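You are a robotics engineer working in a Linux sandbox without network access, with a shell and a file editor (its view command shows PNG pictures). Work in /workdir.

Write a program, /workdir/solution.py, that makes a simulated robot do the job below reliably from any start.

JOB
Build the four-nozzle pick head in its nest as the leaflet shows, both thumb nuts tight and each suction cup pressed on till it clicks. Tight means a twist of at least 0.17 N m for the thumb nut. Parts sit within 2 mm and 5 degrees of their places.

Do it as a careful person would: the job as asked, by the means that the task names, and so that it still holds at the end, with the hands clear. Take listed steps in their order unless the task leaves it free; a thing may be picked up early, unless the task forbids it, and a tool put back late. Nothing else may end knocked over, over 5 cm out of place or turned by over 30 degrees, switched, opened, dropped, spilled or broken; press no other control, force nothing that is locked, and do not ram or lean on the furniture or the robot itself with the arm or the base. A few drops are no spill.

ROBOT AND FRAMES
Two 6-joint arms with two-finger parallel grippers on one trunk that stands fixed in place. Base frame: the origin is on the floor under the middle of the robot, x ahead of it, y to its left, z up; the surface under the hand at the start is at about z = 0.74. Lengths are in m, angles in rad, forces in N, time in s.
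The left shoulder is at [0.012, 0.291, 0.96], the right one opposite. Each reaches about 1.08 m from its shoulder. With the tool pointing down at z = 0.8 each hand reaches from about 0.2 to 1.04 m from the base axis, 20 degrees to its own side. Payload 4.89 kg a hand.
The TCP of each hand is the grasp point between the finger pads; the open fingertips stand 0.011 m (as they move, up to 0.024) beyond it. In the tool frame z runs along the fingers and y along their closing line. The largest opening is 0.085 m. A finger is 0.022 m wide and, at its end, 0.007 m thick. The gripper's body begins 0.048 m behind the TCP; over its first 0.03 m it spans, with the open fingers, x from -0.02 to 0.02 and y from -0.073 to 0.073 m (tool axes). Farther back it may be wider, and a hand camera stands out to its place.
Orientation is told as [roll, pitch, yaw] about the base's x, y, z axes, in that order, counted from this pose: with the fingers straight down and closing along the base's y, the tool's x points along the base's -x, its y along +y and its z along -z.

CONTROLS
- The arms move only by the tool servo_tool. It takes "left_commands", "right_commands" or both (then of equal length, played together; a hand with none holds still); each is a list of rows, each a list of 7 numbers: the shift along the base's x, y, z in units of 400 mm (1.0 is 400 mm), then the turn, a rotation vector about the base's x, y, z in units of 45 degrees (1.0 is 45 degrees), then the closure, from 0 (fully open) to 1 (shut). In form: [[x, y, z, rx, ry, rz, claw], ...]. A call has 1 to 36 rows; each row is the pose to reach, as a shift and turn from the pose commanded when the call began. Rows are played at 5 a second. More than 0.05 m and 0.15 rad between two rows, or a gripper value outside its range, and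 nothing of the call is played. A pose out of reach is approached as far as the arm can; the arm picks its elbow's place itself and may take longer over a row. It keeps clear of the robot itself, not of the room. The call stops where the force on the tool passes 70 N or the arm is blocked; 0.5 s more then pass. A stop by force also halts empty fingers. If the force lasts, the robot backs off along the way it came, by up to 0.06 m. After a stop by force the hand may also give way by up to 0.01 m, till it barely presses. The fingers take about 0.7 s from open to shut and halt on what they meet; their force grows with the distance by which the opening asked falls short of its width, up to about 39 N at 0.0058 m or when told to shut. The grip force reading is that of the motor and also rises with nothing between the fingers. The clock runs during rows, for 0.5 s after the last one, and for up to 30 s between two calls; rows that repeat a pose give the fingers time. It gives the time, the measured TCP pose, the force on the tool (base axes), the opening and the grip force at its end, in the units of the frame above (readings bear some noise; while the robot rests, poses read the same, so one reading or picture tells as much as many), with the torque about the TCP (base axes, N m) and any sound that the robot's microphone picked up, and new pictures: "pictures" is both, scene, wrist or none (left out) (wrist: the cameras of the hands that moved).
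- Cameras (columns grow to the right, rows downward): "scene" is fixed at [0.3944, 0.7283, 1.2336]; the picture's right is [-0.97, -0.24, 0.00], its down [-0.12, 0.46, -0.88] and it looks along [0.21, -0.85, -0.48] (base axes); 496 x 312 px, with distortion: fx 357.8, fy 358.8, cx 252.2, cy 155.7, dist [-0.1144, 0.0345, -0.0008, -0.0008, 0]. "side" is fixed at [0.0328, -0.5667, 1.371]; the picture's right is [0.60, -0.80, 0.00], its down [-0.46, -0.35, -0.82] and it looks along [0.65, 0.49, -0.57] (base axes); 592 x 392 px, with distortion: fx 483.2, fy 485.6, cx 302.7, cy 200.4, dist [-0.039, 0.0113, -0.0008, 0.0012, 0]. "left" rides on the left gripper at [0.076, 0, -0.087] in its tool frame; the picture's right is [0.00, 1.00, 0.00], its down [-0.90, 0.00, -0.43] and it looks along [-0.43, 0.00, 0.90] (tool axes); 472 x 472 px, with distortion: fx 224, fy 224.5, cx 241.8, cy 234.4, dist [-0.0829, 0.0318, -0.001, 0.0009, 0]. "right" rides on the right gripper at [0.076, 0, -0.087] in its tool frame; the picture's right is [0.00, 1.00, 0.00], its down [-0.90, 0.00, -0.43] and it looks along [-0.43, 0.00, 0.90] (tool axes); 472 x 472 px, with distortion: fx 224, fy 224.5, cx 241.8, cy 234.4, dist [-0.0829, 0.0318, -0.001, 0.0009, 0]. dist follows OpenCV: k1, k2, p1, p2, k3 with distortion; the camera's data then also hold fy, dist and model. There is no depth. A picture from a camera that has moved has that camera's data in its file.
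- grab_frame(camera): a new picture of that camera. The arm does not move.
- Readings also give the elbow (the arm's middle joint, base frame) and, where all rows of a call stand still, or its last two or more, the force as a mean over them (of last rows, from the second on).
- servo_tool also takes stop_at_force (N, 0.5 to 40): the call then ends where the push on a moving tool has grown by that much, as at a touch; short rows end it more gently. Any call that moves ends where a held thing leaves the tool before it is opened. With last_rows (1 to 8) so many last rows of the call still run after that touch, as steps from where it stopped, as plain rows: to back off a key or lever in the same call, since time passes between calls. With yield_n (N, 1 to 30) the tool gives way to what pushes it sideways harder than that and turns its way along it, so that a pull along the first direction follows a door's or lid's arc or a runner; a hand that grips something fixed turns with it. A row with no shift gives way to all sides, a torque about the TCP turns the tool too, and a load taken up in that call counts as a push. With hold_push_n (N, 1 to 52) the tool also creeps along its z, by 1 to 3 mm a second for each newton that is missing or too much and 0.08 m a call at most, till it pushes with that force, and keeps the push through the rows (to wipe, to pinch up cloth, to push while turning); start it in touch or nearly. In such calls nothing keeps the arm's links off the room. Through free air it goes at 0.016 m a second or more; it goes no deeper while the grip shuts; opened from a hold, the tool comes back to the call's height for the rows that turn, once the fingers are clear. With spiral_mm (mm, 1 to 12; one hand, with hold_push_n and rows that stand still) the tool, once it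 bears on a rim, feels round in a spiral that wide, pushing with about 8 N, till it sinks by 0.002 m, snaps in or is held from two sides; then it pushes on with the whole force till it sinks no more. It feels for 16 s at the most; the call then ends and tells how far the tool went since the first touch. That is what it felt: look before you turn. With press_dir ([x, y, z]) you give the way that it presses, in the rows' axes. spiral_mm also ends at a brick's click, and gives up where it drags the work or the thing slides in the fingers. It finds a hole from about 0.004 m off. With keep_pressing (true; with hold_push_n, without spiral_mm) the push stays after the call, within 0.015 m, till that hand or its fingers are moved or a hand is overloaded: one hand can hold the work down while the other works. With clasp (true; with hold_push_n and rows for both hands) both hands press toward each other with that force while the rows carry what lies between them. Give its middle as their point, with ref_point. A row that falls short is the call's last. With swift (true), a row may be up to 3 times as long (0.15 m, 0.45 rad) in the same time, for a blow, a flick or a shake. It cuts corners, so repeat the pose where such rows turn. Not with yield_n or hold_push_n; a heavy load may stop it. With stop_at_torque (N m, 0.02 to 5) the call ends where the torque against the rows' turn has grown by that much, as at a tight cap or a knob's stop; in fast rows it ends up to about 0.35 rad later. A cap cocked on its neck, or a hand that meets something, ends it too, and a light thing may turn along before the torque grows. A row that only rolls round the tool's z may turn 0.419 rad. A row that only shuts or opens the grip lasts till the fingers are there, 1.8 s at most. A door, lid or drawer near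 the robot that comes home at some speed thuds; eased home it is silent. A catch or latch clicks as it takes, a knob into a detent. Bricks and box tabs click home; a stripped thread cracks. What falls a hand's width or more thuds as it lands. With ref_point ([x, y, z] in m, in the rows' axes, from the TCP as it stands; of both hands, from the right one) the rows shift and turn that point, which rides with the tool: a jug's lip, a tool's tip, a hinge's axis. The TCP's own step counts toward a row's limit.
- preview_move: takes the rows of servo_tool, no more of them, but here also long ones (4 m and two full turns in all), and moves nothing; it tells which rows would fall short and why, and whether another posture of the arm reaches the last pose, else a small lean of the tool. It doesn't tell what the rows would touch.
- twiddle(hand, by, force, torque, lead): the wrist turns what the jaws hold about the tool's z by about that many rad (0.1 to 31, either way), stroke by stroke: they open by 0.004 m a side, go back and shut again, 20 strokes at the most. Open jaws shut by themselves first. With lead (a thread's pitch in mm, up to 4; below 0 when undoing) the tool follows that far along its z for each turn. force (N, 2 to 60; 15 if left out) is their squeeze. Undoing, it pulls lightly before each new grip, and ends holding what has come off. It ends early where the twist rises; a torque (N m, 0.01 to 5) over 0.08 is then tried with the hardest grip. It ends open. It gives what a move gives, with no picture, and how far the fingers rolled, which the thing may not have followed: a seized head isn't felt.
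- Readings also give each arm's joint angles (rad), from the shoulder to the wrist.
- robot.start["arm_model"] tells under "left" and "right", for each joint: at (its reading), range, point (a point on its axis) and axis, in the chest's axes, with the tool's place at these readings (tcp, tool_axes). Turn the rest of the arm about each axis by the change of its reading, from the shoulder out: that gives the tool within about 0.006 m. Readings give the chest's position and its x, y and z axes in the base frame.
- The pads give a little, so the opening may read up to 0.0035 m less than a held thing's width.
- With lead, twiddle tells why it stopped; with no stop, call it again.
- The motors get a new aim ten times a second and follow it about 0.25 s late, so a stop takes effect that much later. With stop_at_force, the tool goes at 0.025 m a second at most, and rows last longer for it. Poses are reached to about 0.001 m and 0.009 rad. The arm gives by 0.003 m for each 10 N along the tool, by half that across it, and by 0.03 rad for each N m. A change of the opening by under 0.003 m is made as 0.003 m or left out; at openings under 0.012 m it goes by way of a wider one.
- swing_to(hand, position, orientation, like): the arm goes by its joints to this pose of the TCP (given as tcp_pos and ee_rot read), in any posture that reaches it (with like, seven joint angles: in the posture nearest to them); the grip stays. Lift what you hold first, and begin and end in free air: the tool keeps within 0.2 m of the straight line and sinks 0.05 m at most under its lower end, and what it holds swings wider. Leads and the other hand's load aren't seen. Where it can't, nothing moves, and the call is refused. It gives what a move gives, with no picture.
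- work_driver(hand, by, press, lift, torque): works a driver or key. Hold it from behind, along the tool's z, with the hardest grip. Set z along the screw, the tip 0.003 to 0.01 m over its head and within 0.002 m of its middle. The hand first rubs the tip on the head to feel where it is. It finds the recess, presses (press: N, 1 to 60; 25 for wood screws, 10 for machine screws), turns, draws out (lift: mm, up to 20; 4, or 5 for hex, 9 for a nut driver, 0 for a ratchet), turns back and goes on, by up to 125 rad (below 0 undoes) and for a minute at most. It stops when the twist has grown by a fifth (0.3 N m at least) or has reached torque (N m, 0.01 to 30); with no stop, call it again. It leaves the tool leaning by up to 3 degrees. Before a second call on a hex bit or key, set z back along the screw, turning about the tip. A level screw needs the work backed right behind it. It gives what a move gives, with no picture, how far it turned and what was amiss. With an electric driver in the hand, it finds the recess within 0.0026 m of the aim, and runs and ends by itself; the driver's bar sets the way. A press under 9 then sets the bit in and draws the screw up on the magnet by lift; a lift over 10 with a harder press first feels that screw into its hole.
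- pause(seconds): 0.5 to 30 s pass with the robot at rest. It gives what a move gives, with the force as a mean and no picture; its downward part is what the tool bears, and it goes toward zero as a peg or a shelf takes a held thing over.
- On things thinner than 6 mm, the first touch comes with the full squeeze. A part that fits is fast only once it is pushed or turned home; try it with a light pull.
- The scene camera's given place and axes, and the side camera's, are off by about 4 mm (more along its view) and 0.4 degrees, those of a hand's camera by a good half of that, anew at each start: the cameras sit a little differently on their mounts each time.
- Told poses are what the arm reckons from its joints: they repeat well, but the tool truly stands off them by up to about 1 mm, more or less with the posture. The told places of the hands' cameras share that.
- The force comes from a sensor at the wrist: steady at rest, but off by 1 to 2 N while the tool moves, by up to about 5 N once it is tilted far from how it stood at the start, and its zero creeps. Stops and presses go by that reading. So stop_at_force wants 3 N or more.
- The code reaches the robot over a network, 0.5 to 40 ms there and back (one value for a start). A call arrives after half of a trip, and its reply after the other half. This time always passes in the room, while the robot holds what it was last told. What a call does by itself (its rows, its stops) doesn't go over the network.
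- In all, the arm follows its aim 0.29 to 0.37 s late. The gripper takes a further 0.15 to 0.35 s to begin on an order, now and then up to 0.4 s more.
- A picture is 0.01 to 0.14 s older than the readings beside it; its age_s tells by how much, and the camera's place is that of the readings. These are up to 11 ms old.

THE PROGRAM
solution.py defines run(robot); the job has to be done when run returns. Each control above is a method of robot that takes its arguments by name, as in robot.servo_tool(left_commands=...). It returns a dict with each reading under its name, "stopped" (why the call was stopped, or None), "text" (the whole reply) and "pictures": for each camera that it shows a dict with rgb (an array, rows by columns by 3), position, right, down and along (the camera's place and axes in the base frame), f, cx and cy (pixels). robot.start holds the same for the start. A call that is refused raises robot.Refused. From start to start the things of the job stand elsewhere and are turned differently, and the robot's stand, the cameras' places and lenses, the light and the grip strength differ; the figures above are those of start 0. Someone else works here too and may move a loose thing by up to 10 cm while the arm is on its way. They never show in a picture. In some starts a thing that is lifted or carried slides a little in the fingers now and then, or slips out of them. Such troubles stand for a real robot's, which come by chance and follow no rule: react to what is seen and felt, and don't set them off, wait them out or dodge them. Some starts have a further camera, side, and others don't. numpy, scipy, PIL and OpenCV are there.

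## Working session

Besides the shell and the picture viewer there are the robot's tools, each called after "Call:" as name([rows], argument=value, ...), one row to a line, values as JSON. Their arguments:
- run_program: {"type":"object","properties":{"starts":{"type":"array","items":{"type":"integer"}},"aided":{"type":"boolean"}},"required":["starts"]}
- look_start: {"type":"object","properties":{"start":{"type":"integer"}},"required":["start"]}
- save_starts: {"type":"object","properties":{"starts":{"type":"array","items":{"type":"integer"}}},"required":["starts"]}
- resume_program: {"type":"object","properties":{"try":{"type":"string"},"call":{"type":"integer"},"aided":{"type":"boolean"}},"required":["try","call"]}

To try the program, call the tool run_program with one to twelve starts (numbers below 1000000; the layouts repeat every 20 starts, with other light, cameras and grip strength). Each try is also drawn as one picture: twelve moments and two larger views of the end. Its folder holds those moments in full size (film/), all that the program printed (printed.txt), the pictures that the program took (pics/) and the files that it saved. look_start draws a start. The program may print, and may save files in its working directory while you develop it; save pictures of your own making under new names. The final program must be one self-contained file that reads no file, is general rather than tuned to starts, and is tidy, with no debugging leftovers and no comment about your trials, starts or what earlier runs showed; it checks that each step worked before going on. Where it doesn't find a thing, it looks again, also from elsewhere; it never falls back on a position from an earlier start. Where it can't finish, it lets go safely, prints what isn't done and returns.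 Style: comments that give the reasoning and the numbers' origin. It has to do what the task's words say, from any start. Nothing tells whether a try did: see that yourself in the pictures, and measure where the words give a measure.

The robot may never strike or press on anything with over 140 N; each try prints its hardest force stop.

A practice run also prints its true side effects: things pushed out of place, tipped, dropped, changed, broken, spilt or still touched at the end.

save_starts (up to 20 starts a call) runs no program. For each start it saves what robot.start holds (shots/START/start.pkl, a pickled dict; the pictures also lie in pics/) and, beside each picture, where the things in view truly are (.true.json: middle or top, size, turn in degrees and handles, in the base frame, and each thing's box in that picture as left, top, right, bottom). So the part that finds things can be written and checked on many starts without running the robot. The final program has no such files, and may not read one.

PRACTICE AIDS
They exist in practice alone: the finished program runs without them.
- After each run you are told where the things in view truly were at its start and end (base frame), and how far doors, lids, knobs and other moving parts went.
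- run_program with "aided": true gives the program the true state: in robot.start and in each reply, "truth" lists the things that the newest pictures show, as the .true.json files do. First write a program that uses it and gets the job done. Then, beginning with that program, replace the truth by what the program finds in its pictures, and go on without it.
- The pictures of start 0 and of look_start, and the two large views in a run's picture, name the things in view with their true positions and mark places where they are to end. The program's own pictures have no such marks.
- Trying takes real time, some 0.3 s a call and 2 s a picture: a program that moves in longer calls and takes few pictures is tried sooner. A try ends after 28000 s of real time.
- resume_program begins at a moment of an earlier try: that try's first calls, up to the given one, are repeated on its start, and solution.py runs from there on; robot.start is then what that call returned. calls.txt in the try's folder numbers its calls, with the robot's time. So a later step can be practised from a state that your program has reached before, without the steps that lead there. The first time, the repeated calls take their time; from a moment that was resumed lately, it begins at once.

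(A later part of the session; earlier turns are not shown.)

```bash
cd /workdir && cat src/20_view.py src/30_things.py src/40_fit.py
```

```text
# ---------------------------------------------------------------- pictures

BENCH = 0.740
CAMERA_PLACE = np.array([0.0756, 0.0, -0.0868])     # in the tool frame
CAMERA_AXES = np.array([[0.0, -0.9029, -0.4299], [1.0, 0.0, 0.0], [0.0, -0.4299, 0.9029]])  # right, down, along
BOX_CORNERS = np.array([[i, j, k] for i in (0, 1) for j in (2, 3) for k in (4, 5)])


def ramp(x, low, high):
    return np.clip((x - low) / (high - low), 0, 1)


def sample(image, uv, outside=0.0):
    """Bilinear values of an image at pixel places of any shape."""
    flat = np.asarray(uv, np.float32).reshape(-1, 2)
    grid = np.resize(flat, (len(flat) // 256 + 1, 256, 2))
    values = cv2.remap(image, grid, None, cv2.INTER_LINEAR, borderValue=(outside,) * 3)
    return values.reshape(-1, *image.shape[2:])[:len(flat)].reshape(uv.shape[:-1] + image.shape[2:])


def fill_hull(image, uv, value=1):
    hull = cv2.convexHull(np.round(np.clip(uv, -5000, 5000) * 16).astype(np.int32))
    cv2.fillConvexPoly(image, hull, value, cv2.LINE_8, 4)


class View:
    """One picture of a hand camera, with its geometry and its colours relative to the bench."""

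    def __init__(self, arm, picture):
        self.arm, self.gap = arm, arm.gap
        self.rgb = np.ascontiguousarray(picture["rgb"], np.uint8)
        self.focal = np.array([picture["f"], picture.get("fy", picture["f"])], float)
        self.middle = np.array([picture["cx"], picture["cy"]], float)
        self.dist = np.array(picture.get("dist", np.zeros(5)), float)
        self.told_axes = Rotation.from_matrix(np.array([picture[k] for k in ("right", "down", "along")]).T).as_matrix()
        # The told camera places carry one steady shift against the told TCP, which is taken out.
        self.told_place = np.array(picture["position"], float)
        self.tool_axes = self.told_axes @ CAMERA_AXES.T
        arm.camera_bias.append(self.told_place - self.tool_axes @ CAMERA_PLACE - arm.read("tcp_pos"))
        self.refresh()
        self.clear = self.beside_hand()
        self.read_colours()

    def refresh(self):
        """Applies the arm's present calibration."""
        arm = self.arm
        told = self.told_place - np.mean(arm.camera_bias[:16], axis=0) + arm.offset
        self.tool_pos = told - self.tool_axes @ CAMERA_PLACE
        self.axes = self.told_axes @ turn(arm.mount[:3])
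        self.place = told + self.tool_axes @ arm.mount[3:]

    def project(self, points):
        """Pixel places; points behind the lens or far outside its field land far off the picture."""
        p = (points - self.place) @ self.axes
        depth = np.maximum(p[..., 2], 1e-3)
        x, y = np.clip(p[..., 0] / depth, -3, 3), np.clip(p[..., 1] / depth, -3, 3)
        k1, k2, p1, p2, _ = self.dist
        r2 = x * x + y * y
        k = 1 + r2 * (k1 + k2 * r2)
        bent = np.stack([x * k + 2 * p1 * x * y + p2 * (r2 + 2 * x * x),
                         y * k + p1 * (r2 + 2 * y * y) + 2 * p2 * x * y], -1)
        return bent * self.focal + self.middle

    def normals(self, points, out, up):
        """Outward normals, in the picture, of edges that run square to `out` and `up`."""
        uv = self.project(points)
        normals = unit(self.project(points + 1e-4 * np.cross(up, out)) - uv)[:, ::-1] * [1, -1]
        return normals * np.sign(np.sum((self.project(points + 1e-4 * out) - uv) * normals, 1))[:, None]

    def scale(self, point):
        """Pixels per metre at a point."""
        return self.focal[0] / max((point - self.place) @ self.axes[:, 2], 0.01)

    def sees(self, points):
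        return sample(self.clear, self.project(np.asarray(points, float))) > 0.99

    def beside_hand(self):
        """1 where the picture shows the room, 0 on the hand. The margin covers the camera's mount
        being unknown at first."""
        hand = np.zeros(self.rgb.shape[:2], np.uint8)
        for box in hand_boxes(self.gap)[:10]:
            fill_hull(hand, self.project(self.tool_pos + box[BOX_CORNERS] @ self.tool_axes.T))
        margin = 2 if self.arm.mount.any() else 10
        hand = cv2.dilate(hand, cv2.getStructuringElement(cv2.MORPH_ELLIPSE, (2 * margin + 1,) * 2))
        hand[[0, 1, -2, -1]] = hand[:, [0, 1, -2, -1]] = 1
        return (1 - hand).astype(np.float32)

    def read_colours(self):
        """Log ratios to the bench's light blue, which take out exposure and colour cast:
        `light` (green), `red` (red over green) and `blue` (blue over green)."""
        logs = np.log(cv2.GaussianBlur(self.rgb.astype(np.float32), (0, 0), 0.6) + 6)
        light, red, blue = logs[..., 1], logs[..., 0] - logs[..., 1], logs[..., 2] - logs[..., 1]
        bench = (self.clear > 0) & (blue - red > 0.17) & (blue - red < 0.65) & (blue > 0.02) & (light > np.log(60))
        if bench.sum() < 2000:
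            bench = self.clear > 0
        self.logs = np.dstack([c - np.median(c[bench]) for c in (light, red, blue)])


def look(arm):
    return View(arm, arm.link.call("grab_frame", camera=arm.side)["pictures"][arm.side])


def camera_at(place, yaw, tilt=0.0):
    """The tool pose that puts the camera at a place."""
    axes = tool_axes(yaw, tilt)
    return np.asarray(place, float) - axes @ CAMERA_PLACE, axes




# ---------------------------------------------------------------- the things and their shapes
# All sizes were measured by fitting outlines to calibrated pictures. Tables are in mm.

# Weights on (light, red, blue) that are higher on a thing than on what lies round it.
BRIGHT, DARK, PALE = (1.0, 0.0, 0.0), (-1.0, 0.0, 0.0), (0.6, 1.5, -1.5)
RED, BRASS, BLUE = (0.0, 0.9, 0.0), (0.0, 0.2, -1.5), (-0.25, -0.9, 0.9)
RUBBER = (-0.45, 1.8, -1.8)     # dark, and a little warmer than the nest's black
STEEL = (0.8, 1.5, -1.5)        # brighter than the nest and warmer than the bench

PITCHES = np.array([-39.0, -13.0, 13.0, 39.0]) / 1000       # nozzle places 1 to 4 along the block
STUDS = np.array([-76.0, 76.0]) / 1000
RACK_HOLES = np.array([[x, 25.9, 4.0] for x in (-63, -21, 21, 63)]) / 1000
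COLLAR = 0.027                                              # its middle, from a shaft's foot

# Round parts: tint, bore radius at the foot and at the top, convex pieces as (height, radius) rings.
ROUND = {
    "bush": (BRASS, (4.0, 4.0), [[(0.2, 7.8), (25.8, 7.8)]]),
    "sleeve": (RED, (3.3, 3.3), [[(0.2, 6.9), (33.8, 6.9)]]),
    "nut": (DARK, (3.0, 3.0), [[(0.2, 7.0), (4.0, 7.0)], [(4.2, 12.1), (14.0, 12.1)]]),
    "black cup": (RUBBER, (0.0, 0.0), [[(0.2, 6.3), (12.0, 6.3)], [(11.5, 6.0), (13.5, 7.6), (21.0, 9.9)]]),
    "blue cup": (BLUE, (0.0, 0.0), [[(0.2, 6.0), (10.0, 6.0), (11.5, 5.2)], [(10.0, 5.2), (15.5, 5.2)],
                                    [(15.0, 5.1), (20.0, 7.8), (21.0, 7.8)]]),
    "shaft": (STEEL, (0.0, 0.0), [[(0.2, 4.0), (8.0, 4.0), (16.0, 4.0), (24.0, 4.0)], [(22.0, 7.4), (32.0, 7.4)],
                                 [(30.0, 4.5), (43.0, 4.5), (57.5, 4.0), (65.8, 3.2)]]),
}
HEIGHT = {"bush": 0.026, "sleeve": 0.034, "nut": 0.014, "black cup": 0.021, "blue cup": 0.021, "shaft": 0.066,
          "block": 0.024, "bar": 0.008}
WIDTH = {"block": 0.034, "bar": 0.026}
TINT = {"nest": DARK, "rack": PALE, "shaft rack": PALE, "block": PALE, "bar": BLUE,
        **{kind: row[0] for kind, row in ROUND.items()}}
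SURE = 0.6          # pictures rate a part 0.6 to 0.95 where it is, and other shapes below 0.5
RING = np.array([heading(a) for a in np.arange(32) * np.pi / 16])


def rectangle(x0, x1, y0, y1, z, skip, tint, side=0):
    """Edge points about 7 mm apart, as rows: place, outward direction, tint, side. `side` says
    where the camera has to be for the edge to stand out: 1 inside, -1 outside, 0 anywhere."""
    corners = np.array([[x0, y0, z], [x1, y0, z], [x1, y1, z], [x0, y1, z]], float)
    rows = []
    for a, b in zip(corners, np.roll(corners, -1, 0)):
        length, along = np.linalg.norm(b - a), unit(b - a)
        for s in np.linspace(skip, length - skip, int(length / 7) + 2):
            rows.append([*(a + s * along) / 1000, *cross(along, UP), *tint, side])
    return rows


def circles(xs, y, z, radius, tint):
    return [[*np.array([x, y / 1000, z / 1000]) + out * radius / 1000, *out, *tint, 0] for x in xs for out in RING[::2]]


# Flat things: x along, z up from the foot. The nest's origin is the middle of its pocket, and its
# yellow label lies toward -y. A leaflet's origin is the middle of its lower edge.
EDGES = {kind: np.array(rows) for kind, rows in {
    "nest": rectangle(-112, 112, -34, 30, 9.3, 8, DARK, 1) + rectangle(-86.3, 86.3, -17.5, 17.5, 16, 3, DARK, -1)
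    + rectangle(-30.2, 30.2, -33.1, -25.8, 10.6, 1.5, BRASS),
    "block": rectangle(-86, 86, -17, 17, 24, 3, BRIGHT) + circles(PITCHES, 0, 24, 7.9, DARK),
    "bar": rectangle(-86, 86, -13, 13, 8, 5, BLUE, 1) + circles(PITCHES, 0, 8, 4.3, DARK) + circles(STUDS, 0, 8, 3.3, DARK),
    "rack": rectangle(-84, 84, -50, 50, 10, 8, PALE, 1),
    "shaft rack": rectangle(-84, 84, -50, 50, 18, 8, PALE, 1),
}.items()}

# Upright solids: middle x, y, half lengths, corner radius, top.
SOLIDS = {kind: np.array(rows, float) / 1000 for kind, rows in {
    "nest": [(0, -2, 108, 28, 4, 10), (0, 21.5, 94, 4, 0, 16), (0, -21.5, 94, 4, 0, 16), (90, 0, 4, 25, 0, 16),
             (-90, 0, 4, 25, 0, 16)] + [(x, y, 0, 0, 3.5, 13) for x in (-103, 103) for y in (-25, 21)],
    "block": [(0, 0, 86, 17, 0, 24), (0, 0, 93, 5, 0, 17), (-76, 0, 0, 0, 3, 74), (76, 0, 0, 0, 3, 74)],
    "bar": [(0, 0, 83, 10, 3, 8)],
    "rack": [(0, 0, 79, 45, 5, 10)] + [(x, y, 0, 0, 2.5, 15) for x in (-63, -21, 21, 63) for y in (-26, 26)],
    "shaft rack": [(0, 0, 79, 45, 5, 18)] + [(x, -26, 0, 0, 3.8, 23) for x in (-63, -21, 21, 63)],
}.items()}


def distance_to(solids, points):
    """Distance from each point to the nearest solid, below zero inside. A solid is a row
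    (x, y, yaw, half length, half width, corner radius, top) and reaches down to the bench."""
    if not len(solids):
        return np.full(points.shape[:-1], 1.0)
    if len(solids) > 1 and points.size * len(solids) > 3e5:     # one by one, to save memory
        return functools.reduce(np.minimum, (distance_to(solid[None], points) for solid in solids))
    x, y, yaw, half_length, half_width, radius, top = solids.T
    dx, dy = points[..., 0, None] - x, points[..., 1, None] - y
    a = np.abs(dx * np.cos(yaw) + dy * np.sin(yaw)) - half_length
    b = np.abs(dy * np.cos(yaw) - dx * np.sin(yaw)) - half_width
    beside = np.hypot(np.maximum(a, 0), np.maximum(b, 0)) + np.minimum(np.maximum(a, b), 0) - radius
    above = points[..., 2, None] - top
    return np.min(np.hypot(np.maximum(beside, 0), np.maximum(above, 0)) + np.minimum(np.maximum(beside, above), 0), -1)


def solids_near(things, point, radius):
    solids = np.vstack([np.zeros((0, 7))] + [thing.solids() for thing in things])
    reach = radius + np.hypot(solids[:, 3], solids[:, 4]) + solids[:, 5]
    return solids[np.hypot(*(solids[:, :2] - point[:2]).T) < reach]


def along_axis(axis):
    return turn(swing_onto(UP, axis)) if axis[2] > -0.999 else np.diag([1.0, -1.0, -1.0])


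class Thing:
    """A part or fixture: `pos` is the middle of its foot, and the z of `axes` points to its top."""

    def __init__(self, kind, pos, axes=np.eye(3), fitted=False, racked=False):
        self.kind, self.pos, self.axes = kind, np.array(pos, float), np.array(axes, float)
        self.round = kind in ROUND
        self.fitted = fitted                # built into the pick head
        self.racked = racked                # a shaft in a hole of its rack
        self.score = 0.0                    # how well the pictures bore it out
        self.views = []                     # close views of it where it now is

    yaw = property(lambda self: np.arctan2(self.axes[1, 0], self.axes[0, 0]))
    axis = property(lambda self: self.axes[:, 2])
    course = property(lambda self: np.arctan2(self.axis[1], self.axis[0]))      # where its top points, if it lies
    middle = property(lambda self: self.pos + self.axis * HEIGHT.get(self.kind, 0.02) / 2)
    standing = property(lambda self: self.axis[2] > 0.999)      # squarely enough to be fitted from there
    upright = property(lambda self: self.axis[2] > 0.96)
    lying = property(lambda self: abs(self.axis[2]) < 0.96)
    on_side = property(lambda self: not self.round and abs(self.axes[2, 1]) > abs(self.axes[2, 2]))
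    level = property(lambda self: abs(self.axis[2]) < 1e-4)

    @property
    def in_doubt(self):
        """Whether a small part needs a closer look before it is taken."""
        return self.round and not (self.views or self.racked) and (self.score < SURE or not self.upright)

    def copy(self, shift=0.0):
        twin = Thing(self.kind, self.pos + shift, self.axes, self.fitted, self.racked)
        twin.score = self.score
        return twin

    def flipped(self):
        """The part the other way round; a shaft keeps its collar's place."""
        return Thing(self.kind, self.world(UP * (2 * COLLAR if self.kind == "shaft" else HEIGHT[self.kind])),
                     self.axes * [1, -1, -1])

    def over(self, place):
        """The part with its middle over a place and its lowest point as high as that."""
        return self.copy(place - np.append(self.middle[:2], self.foothold()[2]))

    def world(self, local):
        return self.pos + np.asarray(local) @ self.axes.T

    def local(self, points):
        return (points - self.pos) @ self.axes

    def hulls(self, slimmer=0.0):
        """Points that span a part's convex pieces; the block's studs come after its body."""
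        if self.round:
            return [self.world(np.vstack([h / 1000 * UP + (r / 1000 - slimmer) * RING for h, r in piece]))
                    for piece in ROUND[self.kind][2]]
        half = WIDTH[self.kind] / 2
        body = [[x, y, z] for x in np.linspace(-0.086, 0.086, 27) for y in (-half, 0, half) for z in (0, HEIGHT[self.kind])]
        studs = [np.vstack([[x, 0, h] + 0.0024 * RING[::4] for h in (0.022, 0.074)]) for x in STUDS if self.kind == "block"]
        return [self.world(piece) for piece in [body] + studs]

    def corners(self):
        """Points on a part's surface, to keep it clear of others."""
        return np.vstack(self.hulls())[::4 if self.round else 1]

    def foothold(self):
        """The middle of where a part touches the ground."""
        corners = np.vstack(self.hulls())
        return corners[corners[:, 2] < corners[:, 2].min() + 0.0004].mean(0) - UP * 0.0002 * self.round

    def solids(self):
        if self.round and not self.lying:
            return np.array([[*hull.mean(0)[:2], 0, 0, 0, np.hypot(*self.local(hull).T[:2]).max(), hull[:, 2].max()]
                             for hull in self.hulls()])
        if not self.round and self.axis[2] > 0.9999:
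            return np.array([[*self.world([x, y, 0])[:2], self.yaw, a, b, r, self.pos[2] + top]
                             for x, y, a, b, r, top in SOLIDS[self.kind]])
        yaw = self.course if self.round else self.yaw
        bounds = [(hull.min(0), hull.max(0)) for hull in (hull @ turn(UP * yaw) for hull in self.hulls())]
        return np.array([[*(turn(UP * yaw) @ (low + high))[:2] / 2, yaw, *(high - low)[:2] / 2, 0, high[2]]
                         for low, high in bounds])

    def silhouette(self, view, slimmer):
        """Points on the rim of a part as a view shows it, and their outward normals in the picture."""
        pieces = []
        for corners in self.hulls(slimmer):
            uv = view.project(corners)
            order = cv2.convexHull(uv.astype(np.float32), returnPoints=False)[:, 0]
            order = np.append(order, order[0])
            steps = np.diff(uv[order], axis=0)
            normals = unit(steps[:, ::-1] * [1, -1])
            run = np.append(0, np.cumsum(np.hypot(*steps.T)))
            at = np.interp(np.linspace(0, run[-1], 40, endpoint=False), run, np.arange(len(run)))
            i, rest = at.astype(int), at[:, None] % 1
            pieces.append((corners[order[i]] * (1 - rest) + corners[order[i + 1]] * rest, normals[i],
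                           uv[order[:-1]], normals))
        points, normals = [], []
        for piece in pieces:
            uv, keep = view.project(piece[0]), np.ones(40, bool)
            for other in pieces:
                if other is not piece:
                    keep &= np.max(np.sum((uv[:, None] - other[2]) * other[3], -1), 1) > -0.1
            points.append(piece[0][keep])
            normals.append(piece[1][keep])
        return np.vstack(points), np.vstack(normals)

    def outline(self, view):
        """The edges that a view should show: points, their outward normals in the picture, tints."""
        facing, tint = unit(view.place - self.middle) @ self.axis, TINT[self.kind]
        if self.round:
            bore = ROUND[self.kind][1][int(facing > 0)]
            depth = HEIGHT[self.kind] * 1000 - 0.5 if facing > 0 else 0.5
            rows = np.array(circles([0.0], 0, depth, bore, DARK))[:None if bore and abs(facing) > 0.55 else 0]
        elif self.upright:
            rows = EDGES[self.kind]
        else:
            rows = EDGES[self.kind][(EDGES[self.kind][:, 6:9] == DARK).all(1) & (facing > 0.55)]
        points, out = self.world(rows[:, :3]), rows[:, 3:6] @ self.axes.T
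        keep = rows[:, 9] * np.sum((view.place - points) * out, 1) <= 0
        edges = [(points[keep], view.normals(points[keep], out[keep], self.axis), rows[keep, 6:9])]
        if self.round or not self.upright:
            # At its rim steel mirrors what is behind it, so it looks slimmer than it is.
            points, normals = self.silhouette(view, 0.0009 * (tint == STEEL and self.lying))
            edges.append((points, normals, np.tile(tint, (len(points), 1))))
        return tuple(np.vstack(column) for column in zip(*edges))


# ---------------------------------------------------------------- fitting outlines to pictures

def visible_outline(thing, view, others):
    """The outline less what the hand, the picture's border or the solids `others` hide."""
    points, normals, tints = thing.outline(view)
    keep = view.sees(points)
    if len(others) and keep.any():
        ways = unit(view.place - points)
        length = np.clip((others[:, 6].max() - points[:, 2].min()) / max(ways[:, 2].min(), 0.1), 0.003, 0.12)
        rays = points[:, None] + ways[:, None] * np.arange(0.002, length, 0.004)[:, None]
        keep &= distance_to(others, rays).min(1) > -0.0005
    if thing.kind == "shaft" and not thing.lying:
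        tints = tints * 0.0                 # it mirrors what it stands on and glints, so a step of either sign counts
    elif thing.kind == "shaft":
        tints = steel_against(sample(view.logs, view.project(points) + normals * 0.004 * view.scale(thing.middle)))
    return points[keep], normals[keep], tints[keep]


def steel_against(logs):
    """The tint of steel before a ground of these colours. The racks and the block outshine it; where
    they are in shade, or before brass, a step of either sign counts."""
    light, warm = logs[..., :1], logs[..., 1:2] - logs[..., 2:] > 0.15
    return np.where(warm & (light > -0.55), np.multiply(DARK, light > 0), STEEL)


def contrast(step, tints):
    """How much a step in the colour logs looks like going from the thing to its surroundings."""
    return np.where(tints.any(-1), np.sum(step * tints, -1), np.linalg.norm(step * [0.7, 1.5, 1.5], axis=-1))


def find_edges(view, points, normals, tints, reach):
    """Looks `reach` pixels either way along each normal for the sharpest step in colour that has
    the right sign. Returns how far out it lies and whether there is one."""
    steps = np.arange(-np.ceil(2 * reach) - 2.5, np.ceil(2 * reach) + 3) / 2
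    lines = view.project(points)[:, None] + steps[:, None] * normals[:, None]
    lines = lines + np.array([-0.8, 0, 0.8])[:, None, None, None] * (normals[:, ::-1] * [1, -1])[:, None]
    rgb, logs = sample(view.rgb, lines).mean(0), sample(view.logs, lines).mean(0)
    slope = np.linalg.norm(rgb[:, 3:] - rgb[:, :-3], axis=2)
    fall = contrast(logs[:, :-3] - logs[:, 3:], tints[:, None])
    places = (steps[3:] + steps[:-3]) / 2
    peak = (slope[:, 1:-1] >= slope[:, :-2]) & (slope[:, 1:-1] >= slope[:, 2:]) & (fall[:, 1:-1] > 0.05)
    merit = peak * np.sqrt(np.abs(slope * fall))[:, 1:-1] / (1 + (places[1:-1] / (reach + 1)) ** 2)
    k, i = np.arange(len(points)), merit.argmax(1) + 1
    a, b, c = slope[k, i - 1], slope[k, i], slope[k, i + 1]
    return places[i] + 0.25 * (a - c) / np.minimum(a - 2 * b + c, -1e-6), merit.max(1) > 0


def measure(thing, view, others, reach):
    """For the edges found: points, pixels per metre of their shift along x, y and z, and misses in
    pixels."""
    points, normals, tints = visible_outline(thing, view, others)
    if not len(points):
        return points, points, np.zeros(0)
    miss, found = find_edges(view, points, normals, tints, reach)
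    moved = view.project(points[:, None] + np.vstack([np.zeros(3), np.eye(3)]) * 1e-4)
    gain = np.sum((moved[:, 1:] - moved[:, :1]) * normals[:, None], 2) / 1e-4
    return points[found], gain[found], miss[found]


def solve(rows, misses, spread, start, scale):
    """Least squares with Cauchy weights; `spread` and `start` are each unknown's prior width and
    its present distance from the prior's middle."""
    step = np.zeros(len(spread))
    for _ in range(6):
        weighted = rows / (1 + ((misses - rows @ step) / scale) ** 2)[:, None]
        step = np.linalg.solve(weighted.T @ rows + np.diag(spread ** -2.0), weighted.T @ misses - start / spread ** 2)
    return step


def nudge(thing, step):
    """Shifts a thing by step[:3] and turns it about its middle by step[3:]."""
    middle, rotation = thing.middle, turn(step[3:])
    thing.pos = middle + step[:3] + rotation @ (thing.pos - middle)
    thing.axes = rotation @ thing.axes


FLAT = np.eye(6)[[0, 1, 5]] * [[0.01], [0.01], [0.2]]       # the ways a thing may move, and how far
SLIDE = FLAT[:2]
RISE = np.eye(6)[[2]] * 0.005
FREE = np.eye(6) * [0.01, 0.01, 0.01, 0.2, 0.2, 0.2]


def refine(thing, views, others, ways, reaches=(3, 2, 1.5)):
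    """Moves a thing along `ways` till its outline lies on the edges in the pictures."""
    for reach in reaches if views else ():
        found = [measure(thing, view, others, reach) for view in views]
        points, gain, miss = (np.concatenate([f[i] for f in found]) for i in range(3))
        if len(miss) < 8:
            break
        rows = np.hstack([gain, np.cross(points - thing.middle, gain)]) @ ways.T
        nudge(thing, solve(rows, miss, np.ones(len(ways)), 0, 0.3 + reach / 5) @ ways)
    return thing


def calibrate(arms, things, views, reaches):
    """Fits the flat things, both camera mounts and both arms' offsets together. The priors are the
    errors that the robot's description gives: 0.25 degrees and 2.5 mm a mount, 1 mm an arm."""
    spread = np.concatenate([np.repeat([0.004, 0.0025, 0.0005], 3)] * 2 + [np.ones(3 * len(things))])
    for reach in reaches:
        rows, misses = [], []
        for k, thing in enumerate(things):
            others = solids_near([t for t in things if t is not thing], thing.pos, 0.15)
            for view in views:
                if np.linalg.norm(view.place - thing.pos) < 0.42:
                    points, gain, miss = measure(thing, view, others, reach)
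                    row, a = np.zeros((len(miss), len(spread))), 9 * arms.index(view.arm)
                    row[:, a:a + 9] = -np.hstack([np.cross(points - view.place, gain) @ view.axes,
                                                  gain @ view.tool_axes, gain])
                    row[:, 18 + 3 * k:21 + 3 * k] = np.hstack([gain, np.cross(points - thing.middle, gain)]) @ FLAT.T
                    rows.append(row)
                    misses.append(miss)
        start = np.concatenate([np.append(arm.mount, arm.offset) for arm in arms] + [np.zeros(3 * len(things))])
        # The edges of one picture share its pose error, so the priors count threefold against them.
        step = solve(np.vstack(rows), np.concatenate(misses), spread / 3, start, 0.3 + reach / 5)
        for i, arm in enumerate(arms):
            arm.mount, arm.offset = arm.mount + step[9 * i:9 * i + 6], arm.offset + step[9 * i + 6:9 * i + 9]
        for k, thing in enumerate(things):
            nudge(thing, step[18 + 3 * k:21 + 3 * k] @ FLAT)
        for view in views:
            view.refresh()
```

```bash
cd /workdir && cat src/50_find.py
```

```text
# ---------------------------------------------------------------- finding things

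CELL = 0.002


class Mosaic:
    """The colours at a height over the bench, or over the solids on it, blended from the views; those
    from straight above count most."""

    def __init__(self, views, height, low, high, sharp=12, solids=np.zeros((0, 7))):
        x, y = np.meshgrid(np.arange(low[0], high[0], CELL), np.arange(low[1], high[1], CELL), indexing="ij")
        self.points = np.stack([x, y, np.zeros_like(x)], -1)
        self.points[..., 2] = ground(solids, self.points) + height
        total, weight = np.zeros(x.shape + (3,), np.float32), np.zeros(x.shape, np.float32)
        for view in views:
            uv = view.project(self.points)
            share = sample(view.clear, uv) * unit(view.place - self.points)[..., 2] ** sharp
            total += share[..., None] * sample(view.logs, uv)
            weight += share
        self.seen = weight > 0.5 ** sharp
        self.logs = self.seen[..., None] * total / np.maximum(weight, 1e-9)[..., None]

    def best_match(self, image, shape, size, yaws):
        """Where a shape, a function of its own x and y that gives weights, fits an image best:
        score, place and yaw."""
        x, y = np.meshgrid(*[np.arange(-size, size + 1e-4, CELL, np.float32)] * 2, indexing="ij")
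        best = (-np.inf, None, 0.0)
        for yaw in yaws:
            kernel = shape(x * np.cos(yaw) + y * np.sin(yaw), y * np.cos(yaw) - x * np.sin(yaw))
            scores = cv2.filter2D(image.astype(np.float32), -1, kernel.astype(np.float32), borderType=cv2.BORDER_CONSTANT)
            if scores.max() > best[0]:
                best = (scores.max(), self.points[np.unravel_index(scores.argmax(), scores.shape)], yaw)
        return best[0], np.append(best[1][:2], BENCH), best[2]


def framed(half_length, half_width, frame=0.008):
    """Weights for a rectangle that stands out from a frame round it; a perfect match scores 1."""
    def shape(x, y):
        out = np.maximum(np.abs(x) - half_length, np.abs(y) - half_width)
        inside, border, ring = out < 0, (out < 0) & (out > -frame), (out > 0) & (out < frame)
        return 0.5 * inside / inside.sum() + 0.5 * border / border.sum() - ring / ring.sum()
    return shape


def shades(logs):
    """Soft masks for the colours of the job. In these logs the racks read (0.2, 0.2, -0.2), the bar
    (-0.4, -0.35, 0.45) and the nest (-1, 0.15, -0.1); shadows change the light but not the colour."""
    light, red, blue = np.moveaxis(logs, -1, 0)
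    dark = ramp(-light, 0.3, 0.8) * ramp(red - blue, -0.15, 0.0) * ramp(-red, -0.55, -0.35) * ramp(blue, -0.4, -0.22)
    return {DARK: dark, RUBBER: dark,
            STEEL: ramp(red - blue, -0.25, -0.1) * ramp(-red, -0.55, -0.35) * ramp(blue, -0.45, -0.3),
            PALE: ramp(red - blue, 0.1, 0.26) * ramp(light, -0.6, -0.3) * ramp(blue, -0.5, -0.35),
            BLUE: ramp(blue - red, 0.15, 0.55),
            RED: ramp(red, 0.45, 0.9) * ramp(red + blue, 0.2, 0.5),
            BRASS: ramp(-blue, 0.17, 0.3) * ramp(-red - 0.55 * blue, -0.14, -0.06) * ramp(red, 0.02, 0.08)}


# Half length, half width and height of the face that a flat thing shows from above.
FLAT_LOOKS = {"nest": (0.112, 0.032, 0.010), "rack": (0.084, 0.050, 0.014), "shaft rack": (0.084, 0.050, 0.018),
              "block": (0.087, 0.017, 0.022), "bar": (0.086, 0.013, 0.008)}


def find_flat(kind, views, low, high, known, allowed=None, rise=0.0):
    """The best place for a flat thing within an area, apart from the known things of its colour."""
    tint, (half_length, half_width, height) = TINT[kind], FLAT_LOOKS[kind]
    mosaic = Mosaic(views, height + rise, low, high)
    taken = distance_to(solids_near([t for t in known if TINT[t.kind] == tint], mosaic.points[0, 0], 2.0),
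                        mosaic.points * [1, 1, 0]) < 0.002
    if allowed:
        taken |= ~allowed(mosaic.points)
    score, place, yaw = mosaic.best_match(shades(mosaic.logs)[tint] * ~taken, framed(half_length, half_width),
                                          0.124, np.radians(np.arange(-180, 0, 3)))
    thing = Thing(kind, place, turn(UP * yaw))
    thing.score = score
    return thing


def ground(solids, points, pegs=False):
    """The height of what a part would rest on at these places; only a long one rests on pegs and studs."""
    height = np.full(points.shape[:-1], BENCH)
    for solid in solids[(solids[:, 3] + solids[:, 5] > 0.005) | pegs]:
        height = np.where(distance_to(solid[None], points * [1, 1, 0]) < 0, np.maximum(height, solid[6]), height)
    return height


def on_fixture(thing, fixtures):
    return distance_to(solids_near(fixtures, thing.middle, 0.05), thing.middle * [1, 1, 0]) < 0.01


def resting(kind, middle, level, axis=UP):
    """A round part with its axis along `axis`, its middle over a place and its lowest point on a level."""
    return Thing(kind, middle, along_axis(axis)).over(np.append(middle[:2], level))


def fallen_axes(kind):
    """The ways a part can lie: cups slope from lip to body, and a nut may lean on an edge."""
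    rings = np.vstack(ROUND[kind][2])
    slope = (rings[-1, 1] - rings[0, 1]) / (rings[-1, 0] - rings[0, 0]) * ("cup" in kind)
    if kind == "nut":
        return [unit(heading(a) + UP * rise) for a in np.arange(10) * np.pi / 5 for rise in (0.2, 0.7, 1.8)] + [-UP]
    if kind == "shaft":
        return []                           # see laid_shaft
    if kind in ("bush", "sleeve"):
        return [heading(a) for a in np.arange(10) * np.pi / 10]
    return [unit(heading(a) + UP * slope) for a in np.arange(20) * np.pi / 10] + [-UP]


def dropped(thing, along, solids):
    """A long part where it lies, at the slope along its length that brings its weight lowest. A shaft's
    weight is over its collar, so on even ground it lies level."""
    weight = thing.world(UP * (COLLAR + 0.002)) if thing.round else thing.middle
    points, slopes = np.vstack(thing.hulls()) - weight, np.linspace(-0.5, 0.5, 41)
    needs = ground(solids, weight + points, not thing.round) - points[:, 2] - slopes[:, None] * (points @ along)
    best = needs.max(1).argmin()
    rotation = turn(cross(along, UP) * np.arctan(slopes[best]))
    return Thing(thing.kind, np.append(weight[:2], needs[best].max()) + rotation @ (thing.pos - weight), rotation @ thing.axes)


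def laid_shaft(middle, course, solids):
    return dropped(resting("shaft", middle, BENCH, heading(course)), heading(course), solids)


def ways_of(thing):
    """Upright parts can only slide; one that has fallen may rest on an edge, so it is free."""
    if not thing.round:
        return FLAT
    if abs(thing.axis[2]) > 0.999:
        return SLIDE
    return np.vstack([SLIDE, RISE, np.hstack([np.zeros((2, 3)), 0.2 * thing.axes.T[:2]])])


def best_views(views, point, count=6):
    """The nearest views of a point, passing over those from a direction already taken."""
    chosen = []
    for view in sorted((v for v in views if v.sees(point)), key=lambda v: np.linalg.norm(v.place - point)):
        if all(unit(view.place - point) @ unit(v.place - point) < 0.985 for v in chosen):
            chosen.append(view)
    return chosen[:count]


def scan(thing, views, solids, radius):
    """Slides a part over the ground round its place, to where its outline has the most contrast."""
    steps = np.arange(-radius, radius + 1e-4, 0.0015)
    shifts = np.stack([*np.meshgrid(steps, steps), np.zeros((len(steps),) * 2)], -1).reshape(-1, 3)
    if thing.kind != "shaft" or thing.upright:
        shifts[:, 2] = ground(solids, thing.foothold() + shifts) - thing.foothold()[2]
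    total, count = np.zeros(len(shifts)), 1
    for view in views:
        points, normals, tints = visible_outline(thing, view, solids)
        uv = view.project(points) + (view.project(thing.middle + shifts) - view.project(thing.middle))[:, None]
        probe = normals * max(1.2, 0.001 * view.scale(thing.middle))
        fall = contrast(sample(view.logs, uv - probe) - sample(view.logs, uv + probe), tints)
        total, count = total + np.tanh(fall / 0.5).sum(1), count + len(points)
    thing.pos += shifts[total.argmax()]
    thing.score = total.max() / count
    return thing


def rate(thing, views, solids):
    """How well the pictures bear a thing out: the share of its outline that lies on an edge. A round
    part also has to stand out from what is round it there, and to have its colour."""
    votes, colours = [np.zeros(0)], [np.zeros(1)]
    for view in views:
        points, normals, tints = visible_outline(thing, view, solids)
        if len(points):
            miss, found = find_edges(view, points, normals, tints, 2)
            scale = view.scale(thing.middle)
            slack = 0.5 + 0.0003 * scale            # edge noise plus the arm's own error
            votes.append(found * np.exp(-0.5 * (miss / slack) ** 2))
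            if thing.round:
                tint = TINT[thing.kind]
                inner, outer = (sample(view.logs, view.project(points) + normals * by * scale) for by in (-0.002, 0.0025))
                votes[-1] *= np.where(tints.any(1), ramp(contrast(inner - outer, tints), 0.05, 0.27), 1)
                colours.append(shades(inner)[tint][(tints == tint).all(1) | (tint == STEEL)])
            if thing.kind == "shaft" and thing.lying:
                # Any straight edge would do for one of its sides, so both have to show.
                votes[-1] *= 1 - np.sum((votes[-1] @ normals / (votes[-1].sum() + 1e-6)) ** 2)
    votes = np.concatenate(votes)
    return votes.sum() / max(len(votes), 20) * (ramp(np.concatenate(colours).mean(), 0.15, 0.5) if thing.round else 1)


def slide_along(thing, views, solids):
    """Few edges tell a flat thing's place lengthwise, so a fit can come to rest short of it."""
    trials = [refine(thing.copy(by * thing.axes[:, 0]), views, solids, FLAT) for by in np.arange(-0.02, 0.021, 0.004)]
    best = max(trials, key=lambda trial: rate(trial, views, solids))
    thing.pos, thing.axes = best.pos, best.axes


def judge(thing, views, solids):
    """Rates a round part that was fitted freely, and so may have sunk into what it should rest on."""
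    corners = np.vstack(thing.hulls())
    sunk = max(-distance_to(solids, corners).min(), BENCH - corners[:, 2].min())
    thing.score = rate(thing, views, solids) * ramp(-sunk, -0.0045, -0.003)
    return thing


def identify(kinds, place, views, fixtures, radius=0.009, first=None):
    """The best guess at which of these kinds rests near a place, and how. Most stand upright."""
    views, solids = best_views(views, place), solids_near(fixtures, place, 0.1)
    best = Thing(kinds[0], place)
    for fallen in (False, True):
        guesses = [scan(resting(kind, place, ground(solids, place), axis), views[:4 if fallen else 6], solids, radius)
                   for kind in kinds for axis in (fallen_axes(kind) if fallen else [UP])]
        blank = all(t.score < 0.04 for t in guesses)
        if first and fallen != first.upright:
            guesses.append(first)
        for thing in sorted(guesses, key=lambda t: -t.score)[:4]:
            if thing.score > 0.05:
                refine(thing, views, solids, ways_of(thing), (4, 3, 2, 2, 1.5) if fallen else (3, 2, 1.5))
                if fallen and not thing.lying:
                    thing = resting(thing.kind, thing.middle, ground(solids, thing.middle), UP * np.sign(thing.axis[2]))
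                    refine(thing, views, solids, SLIDE)
                best = max(best, judge(thing, views, solids), key=lambda t: t.score)
        if best.score > SURE + 0.1 or blank:
            break
    return best


def tip_shows(shaft, views):
    """How plainly something stands out 30 to 37 mm from a shaft's collar, where only its tip reaches."""
    line, total = shaft.world(np.arange(0.057, 0.0641, 0.001)[:, None] * UP), 0.0
    for view in views:
        side = 0.007 * unit(cross(shaft.axis, view.place - shaft.middle))
        on, left, right = (sample(view.logs, view.project(line + k * side)) * [0.7, 1.5, 1.5] for k in (0, 1, -1))
        total += np.tanh(np.sqrt(np.maximum(np.sum((on - left) * (on - right), 1), 0)) / 0.3).mean()
    return total / max(len(views), 1)


def identify_shaft(place, course, views, fixtures):
    """The best fit of a fallen shaft near a place and along a course, either way round. Its glints pull
    a free fit astray, so it is also fitted as the ground would hold it."""
    views, solids = best_views(views, place), solids_near(fixtures, place, 0.1)
    shafts = []
    for half in (0, np.pi):
        guesses = [scan(laid_shaft(place + turn(UP * course) @ [x, y, 0], course + half, solids), views[:4], solids, 0.003)
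                   for x in np.arange(-0.018, 0.019, 0.006) for y in (-0.006, 0, 0.006)]
        for shaft in sorted(guesses, key=lambda t: -t.score)[:3]:
            for reaches in ((3, 3), (2, 1.5)):
                shaft = refine(laid_shaft(shaft.middle, shaft.course, solids), views, solids, FLAT, reaches)
            shafts += [shaft, refine(shaft.copy(), views, solids, ways_of(shaft), (3, 2, 1.5))]
    # The pictures give its slope to about 3 degrees; even ground gives it better.
    return max(shafts, key=lambda t: judge(t, views, solids).score + 0.06 * t.level
               + 0.3 * (tip_shows(t, views) - tip_shows(t.flipped(), views)))


def streaks(mosaic, free):
    """Place, course and strength of the grey streaks, as long as a shaft, that stand out on both sides."""
    grey = shades(mosaic.logs)[STEEL] * ramp(mosaic.logs[..., 0], -0.85, -0.55) * free
    x, y = np.meshgrid(*[np.arange(-0.046, 0.0461, CELL)] * 2, indexing="ij")
    courses, scores = np.arange(20) * np.pi / 20, []
    for course in courses:
        sides = [ndimage.shift(mosaic.logs, heading(course + np.pi / 2) * by / CELL, order=1) for by in (0.008, -0.008)]
        ridge = np.min([contrast(mosaic.logs - side, steel_against(side)) for side in sides], 0)
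        along, across = np.abs(x * np.cos(course) + y * np.sin(course)), np.abs(y * np.cos(course) - x * np.sin(course))
        line, beyond = (across < 0.002) & (along < 0.032), (across < 0.002) & (along > 0.036) & (along < 0.046)
        scores.append(cv2.filter2D(ramp(ridge, 0.05, 0.4) * grey, -1, line / line.sum() - 0.4 * beyond / beyond.sum()))
    best = np.max(scores, 0) + 1e-6 * mosaic.points[..., 0]         # no two alike
    peaks = (best == ndimage.maximum_filter(best, 9)) & (best > 0.35)
    rows = zip(mosaic.points[peaks], courses[np.argmax(scores, 0)[peaks]], best[peaks])
    return sorted(rows, key=lambda row: -row[2])[:14]


def blobs_of(tint, mosaic, free, fixtures):
    """The places where a colour makes a small blob, the plainest first."""
    image = shades(mosaic.logs)[tint]
    for thing in fixtures:
        # On a fixture of its own colour a part only shows as a darker spot.
        on = distance_to(thing.solids(), mosaic.points * [1, 1, 0])
        if (thing.kind, tint) in (("nest", DARK), ("bar", BLUE)) and (on < -0.003).any():
            light = mosaic.logs[..., 0]
            image = np.where(on < 0.002, image * ramp(np.median(light[on < -0.003]) - light, 0.05, 0.4), image)
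        elif thing.kind == "block" and tint not in (RED, BRASS, BLUE):
            image = image * (on > 0.001)
    # What a 30 mm square of the colour explains is no small part.
    image = ndimage.gaussian_filter(image * free, 2.2)
    blobs = image - np.maximum(ndimage.grey_opening(image, 15), 0.5 * ndimage.gaussian_filter(image, 7))
    peaks = (blobs == ndimage.maximum_filter(blobs, 7)) & (blobs > 0.06)
    return mosaic.points[peaks][np.argsort(-blobs[peaks])[:24]]


def busy_places(mosaic, free):
    """Places 18 mm apart on all that isn't plain, from the middle of the area outward."""
    detail = np.linalg.norm(mosaic.logs - ndimage.gaussian_filter(mosaic.logs, (3, 3, 0)), axis=-1) * free
    places = mosaic.points[4::9, 4::9][ndimage.uniform_filter(detail, 9)[4::9, 4::9] > 0.025]
    return places[np.argsort(np.linalg.norm(places - mosaic.points.mean((0, 1)), axis=1))[:400]]


def find_parts(wanted, views, low, high, scene, sought=None):
    """Up to wanted[kind] loose parts of each kind in an area, and the runners-up. Colour blobs give the
    candidates, and their outlines in the pictures decide. The kind that is sought is also tried
    wherever else something shows, as a part can hide on its own colour."""
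    known, fixtures = [t for t in scene.things if t.round], scene.fixtures()
    mosaic = Mosaic(views, 0.014, low, high, 6, solids_near([t for t in fixtures if t.fitted], np.zeros(3), 2.0))

    def beside(things):
        apart = distance_to(solids_near(things, mosaic.points[0, 0], 2.0), mosaic.points * [1, 1, 0]) > 0.001
        return apart & mosaic.seen & scene.open_bench(mosaic.points)

    free, found = beside(known), []
    trials = [([kind for kind in kinds if wanted[kind]], blobs_of(TINT[kinds[0]], mosaic, free, fixtures))
              for kinds in (["sleeve"], ["bush"], ["blue cup"], ["nut", "black cup"])]
    for place, course, strength in streaks(mosaic, beside([t for t in known if t not in fixtures])) if wanted["shaft"] else ():
        shaft = identify_shaft(place, course, views, fixtures)
        # The fixtures' edges make streaks too; on the plain bench little else does.
        shaft.score *= (0.5 + 0.6 * strength) * (1.0 if on_fixture(shaft, fixtures) else 1.7)
        if shaft.score > (SURE if scene.is_refuted(shaft) else 0.27):
            found.append(shaft)
    if wanted.get(sought):
        trials.append(([sought], busy_places(mosaic, free)))
    for kinds, places in trials:
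        for place in places:
            sure = [t for t in found if t.score > SURE]
            short = any(sum(t.kind == kind for t in sure) < wanted[kind] for kind in kinds)
            if short and all(np.linalg.norm((t.middle - place)[:2]) > 0.012 for t in sure):
                thing = identify(kinds, place, views, fixtures)
                # From above, much else looks a little like a standing shaft.
                enough = SURE + 0.1 if scene.is_refuted(thing) else 0.48 if thing.kind == "shaft" else 0.3
                if thing.score > enough and all(np.linalg.norm(thing.middle - t.middle) > 0.012 for t in known + sure):
                    found.append(thing)
    parts, hunches = [], []
    for thing in sorted(found, key=lambda t: -t.score):
        if all(np.linalg.norm(thing.middle - t.middle) > 0.012 for t in parts):
            (parts if sum(t.kind == thing.kind for t in parts) < wanted[thing.kind] else hunches).append(thing)
    return parts, hunches


def settle(kind, views, low, high, scene):
    """Finds a flat thing in an area: level on the bench or, as the block or the bar may have fallen,
    on top of something, askew or on its side."""
    best = Thing(kind, np.zeros(3))
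    for rise in (0.0, 0.02, 0.06)[:3 if kind in WIDTH else 1]:
        guess = find_flat(kind, views, low, high, scene.things, scene.open_bench, rise)
        near, solids = best_views(views, guess.middle, 8), solids_near(scene.things, guess.middle, 0.15)
        trials = [(guess.copy(), FLAT, 0.0)]
        for roll in np.radians([0, 25, -25, 55, -55, 90, -90]) if kind in WIDTH else ():
            rolled = Thing(kind, guess.pos, guess.axes @ turn([roll, 0.0, 0.0])).over(guess.pos + UP * rise)
            trials += [(thing, FREE, 0.08) for thing in (dropped(rolled, guess.axes[:, 0], solids), rolled)]
        for thing, ways, handicap in trials:
            refine(thing, near, solids, ways, (8, 6, 4, 3, 2, 1.5))
            thing.score = rate(thing, near, solids) - handicap
            best = max(best, thing, key=lambda t: t.score)
            if best.score > 0.72:
                return best
    return best


def groove_on_top(bush, views):
    """Whether the end taken as a bush's top is the one with the groove, a dark line 20.7 mm up."""
    around, along = np.linspace(-0.9, 0.9, 9)[:, None, None], np.arange(-2.4, 2.5, 0.4)[:, None] / 1000
    dips = np.zeros(2)
    for view in views:
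        front = unit(bush.local(view.place) * [1, 1, 0])
        wall = 0.008 * (np.cos(around) * front + np.sin(around) * cross(UP, front))
        for end, height in enumerate((0.0207, HEIGHT["bush"] - 0.0207)):
            points = bush.world(wall + UP * (height + along))
            light = sample(view.logs[..., 0], view.project(points)).mean(0)
            dips[end] += view.sees(points).all() * (min(light[:5].max(), light[-5:].max()) - light[3:-3].min())
    return dips[0] >= dips[1]


def find_leaflet(views, nest, right, left):
    """The middle of a leaflet's lower edge and its yaw: 0.424 m of white with the bench before it,
    behind the nest and between two limits beside it. What the views don't reach counts neither way."""
    def shape(x, y):
        board, before = (np.abs(x) < 0.212) & (y > 0) & (y < 0.02), (np.abs(x) < 0.222) & (y > -0.01) & (y < 0.02)
        return board / board.sum() - (before & ~board) / (before & ~board).sum()
    mosaic = Mosaic(views, 0.003, nest.pos[:2] + [0.06, right], nest.pos[:2] + [0.36, left])
    white = (shades(mosaic.logs)[PALE] - 0.3) * mosaic.seen
    _, place, yaw = mosaic.best_match(white, shape, 0.224, np.radians(np.arange(-110, -69, 2)))
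    return Thing("leaflet", place, turn(UP * yaw))
```

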